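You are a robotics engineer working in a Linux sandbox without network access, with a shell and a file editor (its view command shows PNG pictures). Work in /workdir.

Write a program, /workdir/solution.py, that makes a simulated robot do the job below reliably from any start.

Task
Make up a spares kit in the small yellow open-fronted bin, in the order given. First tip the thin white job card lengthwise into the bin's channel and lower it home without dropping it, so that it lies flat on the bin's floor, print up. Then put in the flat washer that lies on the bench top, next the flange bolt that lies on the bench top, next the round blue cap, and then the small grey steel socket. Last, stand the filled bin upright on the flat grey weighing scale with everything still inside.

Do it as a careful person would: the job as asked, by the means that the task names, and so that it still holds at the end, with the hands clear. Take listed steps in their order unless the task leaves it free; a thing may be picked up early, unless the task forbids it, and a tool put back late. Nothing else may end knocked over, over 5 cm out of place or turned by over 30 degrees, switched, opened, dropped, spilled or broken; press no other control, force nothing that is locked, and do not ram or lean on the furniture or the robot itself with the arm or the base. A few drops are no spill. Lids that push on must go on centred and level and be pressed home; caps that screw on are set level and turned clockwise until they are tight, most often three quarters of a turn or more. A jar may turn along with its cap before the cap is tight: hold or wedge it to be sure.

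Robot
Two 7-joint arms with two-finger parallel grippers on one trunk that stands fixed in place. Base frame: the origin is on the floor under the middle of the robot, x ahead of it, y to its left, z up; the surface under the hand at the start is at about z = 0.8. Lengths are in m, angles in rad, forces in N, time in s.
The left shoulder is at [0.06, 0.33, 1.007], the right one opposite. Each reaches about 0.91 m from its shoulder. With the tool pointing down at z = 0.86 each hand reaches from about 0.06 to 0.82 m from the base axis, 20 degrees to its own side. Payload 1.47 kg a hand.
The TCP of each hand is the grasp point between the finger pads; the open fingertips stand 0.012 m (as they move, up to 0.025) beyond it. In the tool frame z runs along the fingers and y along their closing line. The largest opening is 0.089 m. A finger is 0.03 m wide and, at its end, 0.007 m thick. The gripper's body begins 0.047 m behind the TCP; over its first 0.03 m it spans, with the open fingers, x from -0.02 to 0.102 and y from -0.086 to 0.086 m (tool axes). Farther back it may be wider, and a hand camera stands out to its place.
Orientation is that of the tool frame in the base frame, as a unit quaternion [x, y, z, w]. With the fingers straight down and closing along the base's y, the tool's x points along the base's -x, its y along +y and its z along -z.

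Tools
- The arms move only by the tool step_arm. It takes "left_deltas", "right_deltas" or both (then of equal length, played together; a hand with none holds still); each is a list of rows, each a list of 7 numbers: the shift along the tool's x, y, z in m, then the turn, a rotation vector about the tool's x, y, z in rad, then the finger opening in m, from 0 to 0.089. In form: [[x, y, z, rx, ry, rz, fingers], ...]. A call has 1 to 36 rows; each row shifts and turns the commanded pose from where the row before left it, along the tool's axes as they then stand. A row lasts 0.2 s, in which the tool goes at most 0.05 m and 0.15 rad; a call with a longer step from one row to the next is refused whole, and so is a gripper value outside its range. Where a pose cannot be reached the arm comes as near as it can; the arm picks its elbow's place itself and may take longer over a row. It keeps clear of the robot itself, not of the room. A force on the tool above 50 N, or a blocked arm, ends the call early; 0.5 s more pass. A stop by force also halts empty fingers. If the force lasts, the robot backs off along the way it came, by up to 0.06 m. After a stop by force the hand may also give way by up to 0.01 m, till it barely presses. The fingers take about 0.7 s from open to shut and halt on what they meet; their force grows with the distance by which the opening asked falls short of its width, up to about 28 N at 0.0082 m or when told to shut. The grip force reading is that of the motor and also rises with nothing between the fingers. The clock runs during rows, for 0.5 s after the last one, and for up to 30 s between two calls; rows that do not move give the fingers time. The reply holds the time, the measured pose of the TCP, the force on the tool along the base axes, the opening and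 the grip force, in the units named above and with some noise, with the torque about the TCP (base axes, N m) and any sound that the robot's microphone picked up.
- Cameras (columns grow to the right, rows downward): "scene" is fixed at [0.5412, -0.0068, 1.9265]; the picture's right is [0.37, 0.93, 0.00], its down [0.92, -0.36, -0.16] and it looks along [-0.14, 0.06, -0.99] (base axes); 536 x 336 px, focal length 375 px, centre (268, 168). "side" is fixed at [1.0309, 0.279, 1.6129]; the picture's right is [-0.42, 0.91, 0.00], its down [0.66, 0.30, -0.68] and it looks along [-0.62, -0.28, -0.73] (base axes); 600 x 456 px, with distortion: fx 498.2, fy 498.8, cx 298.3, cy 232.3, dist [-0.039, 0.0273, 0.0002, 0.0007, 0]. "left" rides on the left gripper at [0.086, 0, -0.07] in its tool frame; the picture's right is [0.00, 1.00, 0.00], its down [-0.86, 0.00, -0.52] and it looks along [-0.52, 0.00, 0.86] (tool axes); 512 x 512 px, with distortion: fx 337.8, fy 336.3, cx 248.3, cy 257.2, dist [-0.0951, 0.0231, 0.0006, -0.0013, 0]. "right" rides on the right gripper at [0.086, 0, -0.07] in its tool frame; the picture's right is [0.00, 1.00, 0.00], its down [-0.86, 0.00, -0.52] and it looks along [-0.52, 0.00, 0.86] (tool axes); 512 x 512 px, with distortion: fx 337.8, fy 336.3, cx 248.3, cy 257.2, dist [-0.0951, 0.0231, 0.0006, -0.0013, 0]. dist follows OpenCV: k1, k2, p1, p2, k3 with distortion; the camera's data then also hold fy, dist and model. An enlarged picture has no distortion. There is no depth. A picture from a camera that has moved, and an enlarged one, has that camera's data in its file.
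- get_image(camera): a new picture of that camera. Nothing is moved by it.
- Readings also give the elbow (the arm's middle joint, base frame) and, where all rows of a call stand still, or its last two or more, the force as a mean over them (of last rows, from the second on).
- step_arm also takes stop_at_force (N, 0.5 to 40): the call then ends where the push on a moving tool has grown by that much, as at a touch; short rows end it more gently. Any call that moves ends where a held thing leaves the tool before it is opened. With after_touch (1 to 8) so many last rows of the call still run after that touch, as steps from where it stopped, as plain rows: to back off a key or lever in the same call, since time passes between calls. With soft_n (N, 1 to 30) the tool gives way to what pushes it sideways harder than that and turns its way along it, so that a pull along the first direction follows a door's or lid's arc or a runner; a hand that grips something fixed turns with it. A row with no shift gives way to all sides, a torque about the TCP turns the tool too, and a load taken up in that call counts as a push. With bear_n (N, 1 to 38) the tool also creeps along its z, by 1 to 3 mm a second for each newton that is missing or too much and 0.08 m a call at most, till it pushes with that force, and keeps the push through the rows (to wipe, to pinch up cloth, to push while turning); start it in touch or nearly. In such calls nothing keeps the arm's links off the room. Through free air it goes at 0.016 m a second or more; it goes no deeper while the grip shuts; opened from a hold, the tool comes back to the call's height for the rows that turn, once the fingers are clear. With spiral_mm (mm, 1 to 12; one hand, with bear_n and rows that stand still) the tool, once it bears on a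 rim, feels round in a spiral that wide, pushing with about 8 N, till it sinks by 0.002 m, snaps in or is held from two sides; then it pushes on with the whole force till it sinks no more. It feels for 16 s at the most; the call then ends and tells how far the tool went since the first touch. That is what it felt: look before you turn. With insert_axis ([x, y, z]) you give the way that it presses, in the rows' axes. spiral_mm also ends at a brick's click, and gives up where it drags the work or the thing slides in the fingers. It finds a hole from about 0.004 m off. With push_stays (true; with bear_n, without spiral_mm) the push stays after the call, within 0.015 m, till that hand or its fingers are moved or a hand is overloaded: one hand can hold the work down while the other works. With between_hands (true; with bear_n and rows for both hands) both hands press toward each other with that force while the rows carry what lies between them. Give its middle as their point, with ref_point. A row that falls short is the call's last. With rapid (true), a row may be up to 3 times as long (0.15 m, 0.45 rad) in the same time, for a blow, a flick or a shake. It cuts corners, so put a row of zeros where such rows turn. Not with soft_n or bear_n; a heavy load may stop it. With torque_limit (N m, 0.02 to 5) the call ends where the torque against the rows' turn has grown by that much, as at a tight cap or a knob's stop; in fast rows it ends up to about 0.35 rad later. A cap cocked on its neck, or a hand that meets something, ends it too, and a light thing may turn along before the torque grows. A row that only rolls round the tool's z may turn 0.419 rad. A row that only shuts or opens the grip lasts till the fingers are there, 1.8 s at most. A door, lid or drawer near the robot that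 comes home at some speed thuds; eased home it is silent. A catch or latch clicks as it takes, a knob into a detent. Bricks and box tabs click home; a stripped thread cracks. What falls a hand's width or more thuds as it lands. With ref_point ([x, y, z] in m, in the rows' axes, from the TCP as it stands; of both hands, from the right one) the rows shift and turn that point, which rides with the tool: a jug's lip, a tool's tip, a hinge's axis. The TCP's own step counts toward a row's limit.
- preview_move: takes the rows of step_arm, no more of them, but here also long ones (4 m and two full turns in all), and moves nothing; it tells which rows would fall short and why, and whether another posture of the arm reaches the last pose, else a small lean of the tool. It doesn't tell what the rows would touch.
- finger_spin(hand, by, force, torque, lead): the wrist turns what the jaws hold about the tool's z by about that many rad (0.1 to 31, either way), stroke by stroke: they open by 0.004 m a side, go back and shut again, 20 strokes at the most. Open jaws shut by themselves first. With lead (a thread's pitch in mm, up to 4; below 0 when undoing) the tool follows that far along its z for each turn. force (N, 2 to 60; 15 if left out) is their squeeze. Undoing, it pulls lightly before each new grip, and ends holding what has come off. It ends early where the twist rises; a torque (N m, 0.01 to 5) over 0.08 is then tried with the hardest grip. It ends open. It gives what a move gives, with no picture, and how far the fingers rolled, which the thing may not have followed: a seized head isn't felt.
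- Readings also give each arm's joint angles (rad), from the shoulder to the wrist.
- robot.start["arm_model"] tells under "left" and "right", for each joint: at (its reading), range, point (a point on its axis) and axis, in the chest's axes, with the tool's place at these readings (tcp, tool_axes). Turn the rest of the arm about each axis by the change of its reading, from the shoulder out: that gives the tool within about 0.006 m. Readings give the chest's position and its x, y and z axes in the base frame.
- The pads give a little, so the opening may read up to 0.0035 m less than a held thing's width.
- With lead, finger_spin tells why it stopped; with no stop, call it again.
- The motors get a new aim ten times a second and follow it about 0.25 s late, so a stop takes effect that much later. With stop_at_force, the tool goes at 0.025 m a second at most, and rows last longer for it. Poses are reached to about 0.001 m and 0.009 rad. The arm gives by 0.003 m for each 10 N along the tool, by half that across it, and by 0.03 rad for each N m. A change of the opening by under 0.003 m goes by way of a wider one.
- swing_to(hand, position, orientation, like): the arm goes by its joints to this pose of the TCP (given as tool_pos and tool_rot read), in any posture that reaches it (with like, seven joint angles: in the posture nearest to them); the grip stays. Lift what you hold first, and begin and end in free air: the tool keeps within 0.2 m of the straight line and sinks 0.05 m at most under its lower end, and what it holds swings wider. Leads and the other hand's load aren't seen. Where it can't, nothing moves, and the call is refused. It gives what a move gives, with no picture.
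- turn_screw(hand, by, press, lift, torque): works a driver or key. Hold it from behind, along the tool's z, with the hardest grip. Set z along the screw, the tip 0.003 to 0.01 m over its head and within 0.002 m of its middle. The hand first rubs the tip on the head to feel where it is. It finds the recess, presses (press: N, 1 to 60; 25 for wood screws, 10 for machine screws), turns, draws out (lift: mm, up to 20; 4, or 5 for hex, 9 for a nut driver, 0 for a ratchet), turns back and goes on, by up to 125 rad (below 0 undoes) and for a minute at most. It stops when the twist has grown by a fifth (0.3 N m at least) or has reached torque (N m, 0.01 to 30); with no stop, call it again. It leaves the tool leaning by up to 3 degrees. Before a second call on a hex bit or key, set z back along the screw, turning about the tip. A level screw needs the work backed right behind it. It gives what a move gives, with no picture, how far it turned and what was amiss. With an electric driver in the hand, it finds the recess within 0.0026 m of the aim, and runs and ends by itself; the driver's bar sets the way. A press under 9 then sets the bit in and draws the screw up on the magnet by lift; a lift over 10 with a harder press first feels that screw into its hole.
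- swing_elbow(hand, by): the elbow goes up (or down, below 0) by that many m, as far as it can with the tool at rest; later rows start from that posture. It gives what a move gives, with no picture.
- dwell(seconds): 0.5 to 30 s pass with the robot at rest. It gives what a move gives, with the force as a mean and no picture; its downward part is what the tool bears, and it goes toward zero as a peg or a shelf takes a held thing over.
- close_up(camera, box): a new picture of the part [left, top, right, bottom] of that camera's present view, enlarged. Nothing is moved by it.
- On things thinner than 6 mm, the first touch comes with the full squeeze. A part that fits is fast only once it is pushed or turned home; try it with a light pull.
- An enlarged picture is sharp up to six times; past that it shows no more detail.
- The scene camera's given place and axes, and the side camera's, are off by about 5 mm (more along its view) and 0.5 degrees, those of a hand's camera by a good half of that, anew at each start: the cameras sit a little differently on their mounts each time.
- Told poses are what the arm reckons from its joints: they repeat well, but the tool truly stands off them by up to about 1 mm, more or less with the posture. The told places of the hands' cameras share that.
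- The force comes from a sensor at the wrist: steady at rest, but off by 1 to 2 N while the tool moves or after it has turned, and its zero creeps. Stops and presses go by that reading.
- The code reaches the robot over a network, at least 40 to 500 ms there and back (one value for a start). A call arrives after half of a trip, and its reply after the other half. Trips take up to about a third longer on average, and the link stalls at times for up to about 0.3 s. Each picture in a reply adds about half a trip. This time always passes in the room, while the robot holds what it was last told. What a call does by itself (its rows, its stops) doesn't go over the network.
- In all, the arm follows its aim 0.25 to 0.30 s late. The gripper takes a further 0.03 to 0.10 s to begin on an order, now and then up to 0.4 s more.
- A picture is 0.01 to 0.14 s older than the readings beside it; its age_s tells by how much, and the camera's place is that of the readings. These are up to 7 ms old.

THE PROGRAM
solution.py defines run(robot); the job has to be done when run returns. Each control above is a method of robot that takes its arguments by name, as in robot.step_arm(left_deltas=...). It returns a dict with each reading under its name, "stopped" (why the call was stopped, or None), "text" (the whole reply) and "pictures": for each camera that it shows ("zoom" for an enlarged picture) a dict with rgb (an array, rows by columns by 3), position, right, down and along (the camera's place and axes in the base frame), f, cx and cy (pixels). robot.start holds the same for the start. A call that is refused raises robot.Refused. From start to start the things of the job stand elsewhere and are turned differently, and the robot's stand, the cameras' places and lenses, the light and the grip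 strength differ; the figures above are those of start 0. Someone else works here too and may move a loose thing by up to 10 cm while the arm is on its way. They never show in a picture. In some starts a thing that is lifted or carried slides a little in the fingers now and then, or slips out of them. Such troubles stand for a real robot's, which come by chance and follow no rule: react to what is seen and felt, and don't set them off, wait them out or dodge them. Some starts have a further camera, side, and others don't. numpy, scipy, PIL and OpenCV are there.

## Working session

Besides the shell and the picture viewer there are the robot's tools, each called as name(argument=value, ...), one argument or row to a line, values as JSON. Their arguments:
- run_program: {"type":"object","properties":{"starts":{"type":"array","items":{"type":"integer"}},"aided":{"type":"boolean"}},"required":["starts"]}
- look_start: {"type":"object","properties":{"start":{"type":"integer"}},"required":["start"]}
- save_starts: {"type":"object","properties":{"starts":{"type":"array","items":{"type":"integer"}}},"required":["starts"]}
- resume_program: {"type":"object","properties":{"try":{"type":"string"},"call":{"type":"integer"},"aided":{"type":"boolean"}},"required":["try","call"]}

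Start 0 reads:
t: 0.0
left_tool_pos: [0.332, 0.2076, 1.14]
left_tool_rot: [0.0, 1.0, 0.0, 0.0]
left_contact_force: [0.0, 0.0, 0.0]
left_wrist_torque: [0.0, 0.0, 0.0]
left_grip_width: 0.0887
left_grip_force: 0.1
left_joint angles: [1.175, -0.672, -0.457, 2.046, -0.283, 1.71, -2.375]
left_elbow: [0.0249, 0.473, 1.266]
right_tool_pos: [0.3733, -0.1173, 1.143]
right_tool_rot: [0.0, 1.0, 0.0, 0.0]
right_contact_force: [0.0, 0.0, 0.0]
right_wrist_torque: [0.0, 0.0, 0.0]
right_grip_width: 0.0887
right_grip_force: 0.0
right_joint angles: [0.97, -0.319, -0.295, 1.843, -0.091, 1.604, -2.456]
right_elbow: [0.047, -0.3751, 1.3009]
chest position: [0.0001, -0.0, 1.0068]
chest axes: [[1.0, -0.0002, 0.0], [0.0002, 1.0, 0.0], [0.0, 0.0, 1.0]]
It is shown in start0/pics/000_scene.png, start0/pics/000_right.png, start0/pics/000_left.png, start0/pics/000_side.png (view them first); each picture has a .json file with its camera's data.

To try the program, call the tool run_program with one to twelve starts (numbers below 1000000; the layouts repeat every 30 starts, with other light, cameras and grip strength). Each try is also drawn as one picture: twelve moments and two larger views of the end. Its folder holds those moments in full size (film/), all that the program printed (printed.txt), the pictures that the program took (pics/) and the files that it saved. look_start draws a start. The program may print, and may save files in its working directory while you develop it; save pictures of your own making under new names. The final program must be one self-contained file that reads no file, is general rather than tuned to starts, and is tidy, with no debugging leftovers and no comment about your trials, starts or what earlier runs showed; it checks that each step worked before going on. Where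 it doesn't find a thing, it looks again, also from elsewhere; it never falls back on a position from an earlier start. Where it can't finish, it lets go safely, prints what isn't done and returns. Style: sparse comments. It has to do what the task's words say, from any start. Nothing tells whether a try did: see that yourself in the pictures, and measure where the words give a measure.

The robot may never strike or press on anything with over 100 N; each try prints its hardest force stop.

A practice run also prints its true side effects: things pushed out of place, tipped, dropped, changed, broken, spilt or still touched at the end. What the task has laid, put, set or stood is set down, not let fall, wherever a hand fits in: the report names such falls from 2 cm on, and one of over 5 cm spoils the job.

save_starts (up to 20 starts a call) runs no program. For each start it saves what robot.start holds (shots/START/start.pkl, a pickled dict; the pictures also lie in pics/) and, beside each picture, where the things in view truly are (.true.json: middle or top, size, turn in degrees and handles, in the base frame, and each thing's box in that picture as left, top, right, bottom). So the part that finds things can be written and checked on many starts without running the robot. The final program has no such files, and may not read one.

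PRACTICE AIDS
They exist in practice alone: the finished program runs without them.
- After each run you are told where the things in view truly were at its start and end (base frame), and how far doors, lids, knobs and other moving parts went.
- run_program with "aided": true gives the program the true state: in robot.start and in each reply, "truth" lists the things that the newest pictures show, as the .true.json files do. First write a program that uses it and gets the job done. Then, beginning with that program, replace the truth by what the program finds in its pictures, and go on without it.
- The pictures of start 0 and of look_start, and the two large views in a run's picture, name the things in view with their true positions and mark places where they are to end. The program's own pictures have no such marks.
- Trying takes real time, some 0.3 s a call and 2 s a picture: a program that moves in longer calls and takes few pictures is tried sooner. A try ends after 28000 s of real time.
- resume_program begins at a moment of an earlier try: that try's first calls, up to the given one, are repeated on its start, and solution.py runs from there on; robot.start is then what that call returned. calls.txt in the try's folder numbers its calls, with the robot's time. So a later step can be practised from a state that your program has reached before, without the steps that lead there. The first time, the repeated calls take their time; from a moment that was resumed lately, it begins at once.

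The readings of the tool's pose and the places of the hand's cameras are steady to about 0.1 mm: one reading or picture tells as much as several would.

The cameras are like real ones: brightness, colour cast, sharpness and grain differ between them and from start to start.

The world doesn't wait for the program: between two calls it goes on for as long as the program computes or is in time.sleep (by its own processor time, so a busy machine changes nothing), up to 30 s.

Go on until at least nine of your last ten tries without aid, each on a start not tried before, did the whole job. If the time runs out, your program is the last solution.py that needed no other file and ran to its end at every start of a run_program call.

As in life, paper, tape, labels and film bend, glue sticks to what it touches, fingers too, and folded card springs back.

```bash
cd /workdir; ls -laR . | head -50; for f in start0/pics/*.json; do echo $f; cat $f; echo; done; nproc; free -g; python3 -V
```

```text
.:
total 16
drwxr-xr-x  4 agent agent 4096 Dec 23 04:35 .
drwxr-xr-x 22 root  root  4096 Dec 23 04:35 ..
drwxr-xr-x  2 agent agent 4096 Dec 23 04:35 pics
drwxr-xr-x  3 agent agent 4096 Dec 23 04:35 start0

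./pics:
total 8
drwxr-xr-x 2 agent agent 4096 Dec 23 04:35 .
drwxr-xr-x 4 agent agent 4096 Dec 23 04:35 ..

./start0:
total 12
drwxr-xr-x 3 agent agent 4096 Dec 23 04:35 .
drwxr-xr-x 4 agent agent 4096 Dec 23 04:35 ..
drwxr-xr-x 2 agent agent 4096 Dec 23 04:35 pics

./start0/pics:
total 1336
drwxr-xr-x 2 agent agent   4096 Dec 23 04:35 .
drwxr-xr-x 3 agent agent   4096 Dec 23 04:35 ..
-rw-r--r-- 1 agent agent    272 Jan  1  1970 000_left.json
-rw-r--r-- 1 agent agent 317893 Jan  1  1970 000_left.png
-rw-r--r-- 1 agent agent    274 Jan  1  1970 000_right.json
-rw-r--r-- 1 agent agent 348309 Jan  1  1970 000_right.png
-rw-r--r-- 1 agent agent    196 Jan  1  1970 000_scene.json
-rw-r--r-- 1 agent agent 296774 Jan  1  1970 000_scene.png
-rw-r--r-- 1 agent agent    274 Jan  1  1970 000_side.json
-rw-r--r-- 1 agent agent 371444 Jan  1  1970 000_side.png
start0/pics/000_left.json
{"position": [0.246, 0.2076, 1.2101], "right": [0.0007, 1.0, 0.0016], "down": [0.8555, -0.0015, 0.5177], "along": [0.5177, 0.001, -0.8555], "f": 337.8, "cx": 248.3, "cy": 257.2, "fy": 336.3, "dist": [-0.0951, 0.0231, 0.0006, -0.0013, 0], "model": "radial", "age_s": 0.034}
start0/pics/000_right.json
{"position": [0.2869, -0.1171, 1.2135], "right": [0.0004, 1.0, 0.001], "down": [0.8557, -0.0009, 0.5175], "along": [0.5175, 0.0006, -0.8557], "f": 337.8, "cx": 248.3, "cy": 257.2, "fy": 336.3, "dist": [-0.0951, 0.0231, 0.0006, -0.0013, 0], "model": "radial", "age_s": 0.037}
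start0/pics/000_scene.json
{"position": [0.5412, -0.0068, 1.9265], "right": [0.3693, 0.9293, 0.0], "down": [0.9179, -0.3648, -0.156], "along": [-0.145, 0.0576, -0.9878], "f": 375.3, "cx": 268.0, "cy": 168.0, "age_s": 0.059}
start0/pics/000_side.json
{"position": [1.0309, 0.279, 1.6129], "right": [-0.4156, 0.9095, 0.0], "down": [0.6628, 0.3029, -0.6848], "along": [-0.6228, -0.2846, -0.7288], "f": 498.2, "cx": 298.3, "cy": 232.3, "fy": 498.8, "dist": [-0.039, 0.0273, 0.0002, 0.0007, 0], "model": "radial", "age_s": 0.067}
2
               total        used        free      shared  buff/cache   available
Mem:               3           0           3           0           0           3
Swap:              0           0           0
Python 3.13.15
```

View /workdir/start0/pics/000_scene.png

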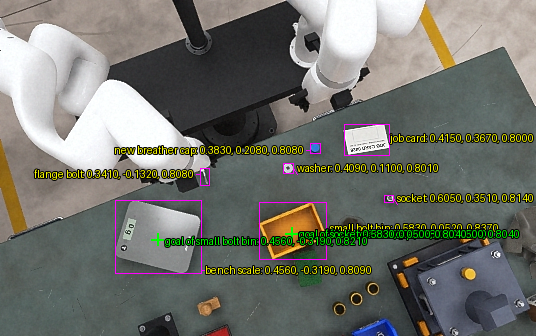

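View /workdir/start0/pics/000_side.png

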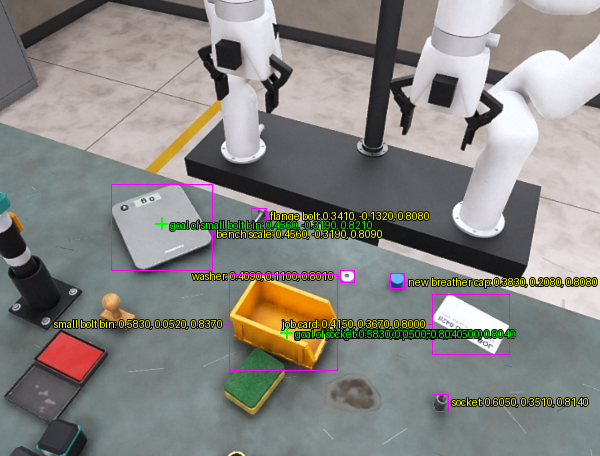

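View /workdir/start0/pics/000_left.png

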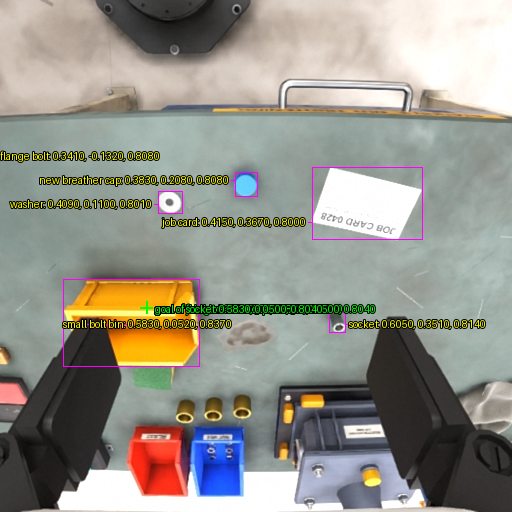

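View /workdir/start0/pics/000_right.png

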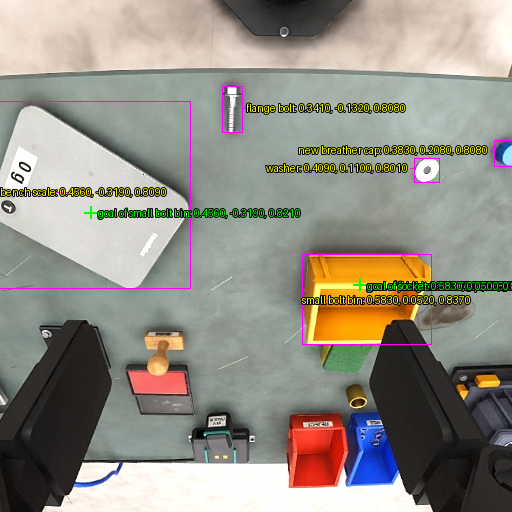

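save_starts(
  starts=[0,1,2,3,4,5,6,7,8,9,10,11,12,13,14,15,16,17,18,19],
)

```text
shots/0: start.pkl, pics/000_scene.true.json, pics/000_right.true.json, pics/000_left.true.json, pics/000_side.true.json
shots/1: start.pkl, pics/000_scene.true.json, pics/000_right.true.json, pics/000_left.true.json, pics/000_side.true.json
shots/2: start.pkl, pics/000_scene.true.json, pics/000_right.true.json, pics/000_left.true.json, pics/000_side.true.json
shots/3: start.pkl, pics/000_scene.true.json, pics/000_right.true.json, pics/000_left.true.json, pics/000_side.true.json
shots/4: start.pkl, pics/000_scene.true.json, pics/000_right.true.json, pics/000_left.true.json, pics/000_side.true.json
shots/5: start.pkl, pics/000_scene.true.json, pics/000_right.true.json, pics/000_left.true.json, pics/000_side.true.json
shots/6: start.pkl, pics/000_scene.true.json, pics/000_right.true.json, pics/000_left.true.json, pics/000_side.true.json
shots/7: start.pkl, pics/000_scene.true.json, pics/000_right.true.json, pics/000_left.true.json, pics/000_side.true.json
shots/8: start.pkl, pics/000_scene.true.json, pics/000_right.true.json, pics/000_left.true.json, pics/000_side.true.json
shots/9: start.pkl, pics/000_scene.true.json, pics/000_right.true.json, pics/000_left.true.json, pics/000_side.true.json
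shots/10: start.pkl, pics/000_scene.true.json, pics/000_right.true.json, pics/000_left.true.json, pics/000_side.true.json
shots/11: start.pkl, pics/000_scene.true.json, pics/000_right.true.json, pics/000_left.true.json, pics/000_side.true.json
shots/12: start.pkl, pics/000_scene.true.json, pics/000_right.true.json, pics/000_left.true.json, pics/000_side.true.json
shots/13: start.pkl, pics/000_scene.true.json, pics/000_right.true.json, pics/000_left.true.json, pics/000_side.true.json
shots/14: start.pkl, pics/000_scene.true.json, pics/000_right.true.json, pics/000_left.true.json, pics/000_side.true.json
shots/15: start.pkl, pics/000_scene.true.json, pics/000_right.true.json, pics/000_left.true.json, pics/000_side.true.json
shots/16: start.pkl, pics/000_scene.true.json, pics/000_right.true.json, pics/000_left.true.json, pics/000_side.true.json
shots/17: start.pkl, pics/000_scene.true.json, pics/000_right.true.json, pics/000_left.true.json, pics/000_side.true.json
shots/18: start.pkl, pics/000_scene.true.json, pics/000_right.true.json, pics/000_left.true.json, pics/000_side.true.json
shots/19: start.pkl, pics/000_scene.true.json, pics/000_right.true.json, pics/000_left.true.json, pics/000_side.true.json
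```

```bash
cd /workdir; ls -R shots/0; cat shots/0/pics/000_scene.true.json; echo; cat shots/0/pics/000_left.true.json; python3 -c "
import pickle
s=pickle.load(open('shots/0/start.pkl','rb'))
for k,v in s.items():
    if k=='pictures':
        for c,p in v.items(): print(c,{a:(b if a!='rgb' else b.shape) for a,b in p.items()})
    else: print(k,repr(v))
"; pip list 2>/dev/null
```

```text
shots/0:
pics
start.pkl

shots/0/pics:
000_left.json
000_left.png
000_left.true.json
000_right.json
000_right.png
000_right.true.json
000_scene.json
000_scene.png
000_scene.true.json
000_side.json
000_side.png
000_side.true.json
{"time_s": 0.0, "things": [{"name": "job card", "centre": [0.415, 0.367, 0.8], "size": [0.127, 0.076, 0.0], "yaw": -102.0, "tilt": 0, "foot_top_z": [0.8, 0.8], "box": [344, 124, 389, 155]}, {"name": "small bolt bin", "top": [0.583, 0.05, 0.804], "size": [0.081, 0.139], "yaw": 180.0}, {"name": "washer", "centre": [0.409, 0.11, 0.801], "size": [0.03, 0.026, 0.002], "yaw": 178.0, "tilt": 0, "foot_top_z": [0.8, 0.802], "box": [283, 163, 293, 173]}, {"name": "flange bolt", "centre": [0.341, -0.132, 0.808], "size": [0.019, 0.049, 0.017], "yaw": 87.0, "tilt": 1, "foot_top_z": [0.799, 0.817], "box": [200, 168, 209, 185]}, {"name": "new breather cap", "centre": [0.383, 0.208, 0.808], "size": [0.028, 0.027, 0.016], "yaw": 68.0, "tilt": 0, "foot_top_z": [0.8, 0.816], "box": [310, 143, 320, 153]}, {"name": "socket", "centre": [0.605, 0.351, 0.814], "size": [0.019, 0.018, 0.028], "yaw": -10.0, "tilt": 0, "foot_top_z": [0.8, 0.828], "box": [384, 195, 393, 202]}, {"name": "small bolt bin", "centre": [0.583, 0.052, 0.837], "size": [0.097, 0.161, 0.075], "yaw": 180.0, "tilt": 0, "foot_top_z": [0.8, 0.875], "box": [259, 202, 326, 259]}, {"name": "bench scale", "centre": [0.456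, -0.319, 0.809], "size": [0.17, 0.22, 0.018], "yaw": -36.0, "tilt": 0, "foot_top_z": [0.8, 0.818], "box": [115, 200, 201, 273]}]}
{"time_s": 0.0, "things": [{"name": "job card", "centre": [0.415, 0.367, 0.8], "size": [0.127, 0.076, 0.0], "yaw": -102.0, "tilt": 0, "foot_top_z": [0.8, 0.8], "box": [312, 167, 422, 239]}, {"name": "small bolt bin", "top": [0.583, 0.05, 0.804], "size": [0.081, 0.139], "yaw": 180.0}, {"name": "washer", "centre": [0.409, 0.11, 0.801], "size": [0.03, 0.026, 0.002], "yaw": 178.0, "tilt": 0, "foot_top_z": [0.8, 0.802], "box": [158, 191, 182, 213]}, {"name": "flange bolt", "centre": [0.341, -0.132, 0.808], "size": [0.019, 0.049, 0.017], "yaw": 87.0, "tilt": 1, "foot_top_z": [0.799, 0.817], "box": [-29, 139, -17, 176]}, {"name": "new breather cap", "centre": [0.383, 0.208, 0.808], "size": [0.028, 0.027, 0.016], "yaw": 68.0, "tilt": 0, "foot_top_z": [0.8, 0.816], "box": [235, 172, 257, 196]}, {"name": "socket", "centre": [0.605, 0.351, 0.814], "size": [0.019, 0.018, 0.028], "yaw": -10.0, "tilt": 0, "foot_top_z": [0.8, 0.828], "box": [329, 312, 345, 332]}, {"name": "small bolt bin", "centre": [0.583, 0.052, 0.837], "size": [0.097, 0.161, 0.075], "yaw": 180.0, "tilt": 0, "foot_top_z": [0.8, 0.875], "box": [63, 279, 199, 366]}, {"name": "bench scale", "centre": [0.456, -0.319, 0.809], "size": [0.17, 0.22, 0.018], "yaw": -36.0, "tilt": 0, "foot_top_z": [0.8, 0.818]}]}stopped None
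text 't: 0.0\nleft_tool_pos: [0.332, 0.2076, 1.14]\nleft_tool_rot: [0.0, 1.0, 0.0, 0.0]\nleft_contact_force: [0.0, 0.0, 0.0]\nleft_wrist_torque: [0.0, 0.0, 0.0]\nleft_grip_width: 0.0887\nleft_grip_force: 0.1\nleft_joint angles: [1.175, -0.672, -0.457, 2.046, -0.283, 1.71, -2.375]\nleft_elbow: [0.0249, 0.473, 1.266]\nright_tool_pos: [0.3733, -0.1173, 1.143]\nright_tool_rot: [0.0, 1.0, 0.0, 0.0]\nright_contact_force: [0.0, 0.0, 0.0]\nright_wrist_torque: [0.0, 0.0, 0.0]\nright_grip_width: 0.0887\nright_grip_force: 0.0\nright_joint angles: [0.97, -0.319, -0.295, 1.843, -0.091, 1.604, -2.456]\nright_elbow: [0.047, -0.3751, 1.3009]\nchest position: [0.0001, -0.0, 1.0068]\nchest axes: [[1.0, -0.0002, 0.0], [0.0002, 1.0, 0.0], [0.0, 0.0, 1.0]]'
t 0.0
left_tool_pos [0.332, 0.2076, 1.14]
left_tool_rot [0.0, 1.0, 0.0, 0.0]
left_contact_force [0.0, 0.0, 0.0]
left_wrist_torque [0.0, 0.0, 0.0]
left_grip_width 0.0887
left_grip_force 0.1
left_joint angles [1.175, -0.672, -0.457, 2.046, -0.283, 1.71, -2.375]
left_elbow [0.0249, 0.473, 1.266]
right_tool_pos [0.3733, -0.1173, 1.143]
right_tool_rot [0.0, 1.0, 0.0, 0.0]
right_contact_force [0.0, 0.0, 0.0]
right_wrist_torque [0.0, 0.0, 0.0]
right_grip_width 0.0887
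right_grip_force 0.0
right_joint angles [0.97, -0.319, -0.295, 1.843, -0.091, 1.604, -2.456]
right_elbow [0.047, -0.3751, 1.3009]
chest position [0.0001, -0.0, 1.0068]
chest axes [[1.0, -0.0002, 0.0], [0.0002, 1.0, 0.0], [0.0, 0.0, 1.0]]
scene {'position': array([ 0.5412, -0.0068,  1.9265]), 'right': array([0.3693, 0.9293, 0.    ]), 'down': array([ 0.9179, -0.3648, -0.156 ]), 'along': array([-0.145 ,  0.0576, -0.9878]), 'f': 375.3, 'cx': 268.0, 'cy': 168.0, 'age_s': 0.059, 'rgb': (336, 536, 3)}
right {'position': array([ 0.2869, -0.1171,  1.2135]), 'right': array([4.e-04, 1.e+00, 1.e-03]), 'down': array([ 0.8557, -0.0009,  0.5175]), 'along': array([ 5.175e-01,  6.000e-04, -8.557e-01]), 'f': 337.8, 'cx': 248.3, 'cy': 257.2, 'fy': 336.3, 'dist': array([-0.0951,  0.0231,  0.0006, -0.0013,  0.    ]), 'model': 'radial', 'age_s': 0.037, 'rgb': (512, 512, 3)}
left {'position': array([0.246 , 0.2076, 1.2101]), 'right': array([7.0e-04, 1.0e+00, 1.6e-03]), 'down': array([ 0.8555, -0.0015,  0.5177]), 'along': array([ 0.5177,  0.001 , -0.8555]), 'f': 337.8, 'cx': 248.3, 'cy': 257.2, 'fy': 336.3, 'dist': array([-0.0951,  0.0231,  0.0006, -0.0013,  0.    ]), 'model': 'radial', 'age_s': 0.034, 'rgb': (512, 512, 3)}
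side {'position': array([1.0309, 0.279 , 1.6129]), 'right': array([-0.4156,  0.9095,  0.    ]), 'down': array([ 0.6628,  0.3029, -0.6848]), 'along': array([-0.6228, -0.2846, -0.7288]), 'f': 498.2, 'cx': 298.3, 'cy': 232.3, 'fy': 498.8, 'dist': array([-0.039 ,  0.0273,  0.0002,  0.0007,  0.    ]), 'model': 'radial', 'age_s': 0.067, 'rgb': (456, 600, 3)}
arm_model {'left': {'at': [1.1753, -0.67143, -0.45797, 2.04553, -0.28222, 1.71007, -2.37487], 'range': [[-3.05433, 3.05433], [-2.02458, 2.05949], [-3.05433, 3.05433], [-0.05236, 3.15905], [-3.05433, 3.05433], [-1.65806, 3.10669], [-3.05433, 3.05433]], 'point': [[0.06, 0.33, 0.0], [0.06, 0.33, 0.0], [-0.0102, 0.4982, 0.2294], [0.0254, 0.4731, 0.2587], [0.2772, 0.2604, 0.3798], [0.2772, 0.2604, 0.3798], [0.3319, 0.2078, 0.2828]], 'axis': [[0.0, 0.0, -1.0], [0.9228, 0.3853, 0.0], [0.2397, -0.5741, -0.7829], [0.6943, 0.6651, -0.2751], [-0.7132, 0.6872, -0.1384], [0.6938, 0.7202, 0.0007], [-0.0002, -0.0008, 1.0]], 'slides': [False, False, False, False, False, False, False], 'tcp': [0.3319, 0.2079, 0.133], 'tool_axes': [[-1.0, 0.0001, -0.0002], [0.0001, 1.0, 0.0008], [0.0002, 0.0008, -1.0]]}, 'right': {'at': [0.96988, -0.31992, -0.29444, 1.84377, -0.09146, 1.60483, -2.45533], 'range': [[-3.05433, 3.05433], [-2.02458, 2.05949], [-3.05433, 3.05433], [-0.05236, 3.15905], [-3.05433, 3.05433], [-1.65806, 3.10669], [-3.05433, 3.05433]], 'point': [[0.06, -0.33, 0.0], [0.06, -0.33, 0.0], [0.0079, -0.406, 0.2781], [0.0474, -0.3753, 0.2939], [0.3146, -0.1654, 0.3827], [0.3146, -0.1654, 0.3827], [0.3734, -0.1173, 0.2857]], 'axis': [[0.0, 0.0, 1.0], [-0.8249, 0.5654, 0.0], [-0.1778, -0.2594, 0.9492], [-0.6337, 0.7682, 0.0913], [0.773, 0.6335, 0.034], [-0.6339, 0.7734, 0.0001], [0.0, 0.0001, -1.0]], 'slides': [False, False, False, False, False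, False, False], 'tcp': [0.3734, -0.1172, 0.1359], 'tool_axes': [[-1.0, -0.0003, 0.0], [-0.0003, 1.0, 0.0001], [0.0, 0.0001, -1.0]]}}
```

save_starts(
  starts=[20,21,22,23,24,25,26,27,28,29],
)

```text
shots/20: start.pkl, pics/000_scene.true.json, pics/000_right.true.json, pics/000_left.true.json, pics/000_side.true.json
shots/21: start.pkl, pics/000_scene.true.json, pics/000_right.true.json, pics/000_left.true.json, pics/000_side.true.json
shots/22: start.pkl, pics/000_scene.true.json, pics/000_right.true.json, pics/000_left.true.json, pics/000_side.true.json
shots/23: start.pkl, pics/000_scene.true.json, pics/000_right.true.json, pics/000_left.true.json, pics/000_side.true.json
shots/24: start.pkl, pics/000_scene.true.json, pics/000_right.true.json, pics/000_left.true.json, pics/000_side.true.json
shots/25: start.pkl, pics/000_scene.true.json, pics/000_right.true.json, pics/000_left.true.json, pics/000_side.true.json
shots/26: start.pkl, pics/000_scene.true.json, pics/000_right.true.json, pics/000_left.true.json, pics/000_side.true.json
shots/27: start.pkl, pics/000_scene.true.json, pics/000_right.true.json, pics/000_left.true.json, pics/000_side.true.json
shots/28: start.pkl, pics/000_scene.true.json, pics/000_right.true.json, pics/000_left.true.json, pics/000_side.true.json
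shots/29: start.pkl, pics/000_scene.true.json, pics/000_right.true.json, pics/000_left.true.json, pics/000_side.true.json
```

```bash
cd /workdir; python3 -c "
import numpy, scipy, cv2, PIL; print(numpy.__version__, scipy.__version__, cv2.__version__, PIL.__version__)"
python3 -c "import torch" ; python3 -c "import sklearn"; python3 -c "import matplotlib"; python3 -c "import mujoco"
cat > show_truth.py <<'E'
import json,glob,pickle
for s in range(30):
    th={}
    for f in glob.glob(f'shots/{s}/pics/*.true.json'):
        for t in json.load(open(f))['things']:
            th[t['name']+('_top' if 'top' in t else '')]=t
    st=pickle.load(open(f'shots/{s}/start.pkl','rb'))
    print('--',s,list(st['pictures']),st['left_tool_pos'],st['right_tool_pos'],st['chest position'], st['arm_model']['left']['point'][0])
    for k,t in th.items():
        print('   ',k,t.get('centre',t.get('top')),t['size'],t['yaw'],t.get('tilt'),t.get('foot_top_z'))
E
python3 show_truth.py
```

```text
2.3.5 1.16.1 4.12.0 12.3.0
-- 0 ['scene', 'right', 'left', 'side'] [0.332, 0.2076, 1.14] [0.3733, -0.1173, 1.143] [0.0001, -0.0, 1.0068] [0.06, 0.33, 0.0]
    job card [0.415, 0.367, 0.8] [0.127, 0.076, 0.0] -102.0 0 [0.8, 0.8]
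    small bolt bin_top [0.583, 0.05, 0.804] [0.081, 0.139] 180.0 None None
    washer [0.409, 0.11, 0.801] [0.03, 0.026, 0.002] 178.0 0 [0.8, 0.802]
    flange bolt [0.341, -0.132, 0.808] [0.019, 0.049, 0.017] 87.0 1 [0.799, 0.817]
    new breather cap [0.383, 0.208, 0.808] [0.028, 0.027, 0.016] 68.0 0 [0.8, 0.816]
    socket [0.605, 0.351, 0.814] [0.019, 0.018, 0.028] -10.0 0 [0.8, 0.828]
    small bolt bin [0.583, 0.052, 0.837] [0.097, 0.161, 0.075] 180.0 0 [0.8, 0.875]
    bench scale [0.456, -0.319, 0.809] [0.17, 0.22, 0.018] -36.0 0 [0.8, 0.818]
-- 1 ['scene', 'right', 'left', 'side'] [0.3577, 0.2935, 1.1412] [0.3202, -0.0232, 1.1707] [0.0001, -0.0001, 1.0069] [0.06, 0.33, 0.0]
    job card [0.363, 0.317, 0.8] [0.127, 0.076, 0.0] -70.0 0 [0.8, 0.8]
    small bolt bin_top [0.441, 0.151, 0.804] [0.081, 0.139] -123.0 None None
    washer [0.601, 0.079, 0.801] [0.03, 0.026, 0.002] -64.0 0 [0.8, 0.802]
    flange bolt [0.346, 0.027, 0.808] [0.019, 0.049, 0.017] -80.0 1 [0.799, 0.817]
    new breather cap [0.489, 0.408, 0.808] [0.028, 0.027, 0.016] -70.0 0 [0.8, 0.816]
    socket [0.64, 0.201, 0.814] [0.019, 0.018, 0.028] -14.0 0 [0.8, 0.828]
    small bolt bin [0.439, 0.152, 0.837] [0.097, 0.161, 0.075] -123.0 0 [0.8, 0.875]
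    bench scale [0.465, -0.149, 0.809] [0.17, 0.22, 0.018] 27.0 0 [0.8, 0.818]
-- 2 ['scene', 'right', 'left', 'side'] [0.3405, 0.313, 1.115] [0.3185, -0.0306, 1.1552] [-0.0001, 0.0002, 1.0069] [0.06, 0.33, 0.0]
    job card [0.429, 0.51, 0.8] [0.127, 0.076, 0.0] -14.0 0 [0.8, 0.8]
    small bolt bin_top [0.532, 0.143, 0.804] [0.081, 0.139] -75.0 None None
    washer [0.445, 0.011, 0.801] [0.03, 0.026, 0.002] 33.0 0 [0.8, 0.802]
    flange bolt [0.375, 0.115, 0.808] [0.019, 0.049, 0.017] -64.0 1 [0.799, 0.817]
    new breather cap [0.331, 0.34, 0.808] [0.028, 0.027, 0.016] -67.0 0 [0.8, 0.816]
    socket [0.561, 0.262, 0.814] [0.019, 0.018, 0.028] -68.0 0 [0.8, 0.828]
    small bolt bin [0.53, 0.142, 0.837] [0.097, 0.161, 0.075] -75.0 0 [0.8, 0.875]
    bench scale [0.423, -0.209, 0.809] [0.17, 0.22, 0.018] 50.0 0 [0.8, 0.818]Traceback (most recent call last):
  File "<string>", line 1, in <module>
    import torch
ModuleNotFoundError: No module named 'torch'
Traceback (most recent call last):
  File "<string>", line 1, in <module>
    import sklearn
ModuleNotFoundError: No module named 'sklearn'
Traceback (most recent call last):
  File "<string>", line 1, in <module>
    import matplotlib
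ModuleNotFoundError: No module named 'matplotlib'
Traceback (most recent call last):
  File "/workdir/show_truth.py", line 10, in <module>
    print('   ',k,t.get('centre',t.get('top')),t['size'],t['yaw'],t.get('tilt'),t.get('foot_top_z'))
                                               ~^^^^^^^^
KeyError: 'size'
```

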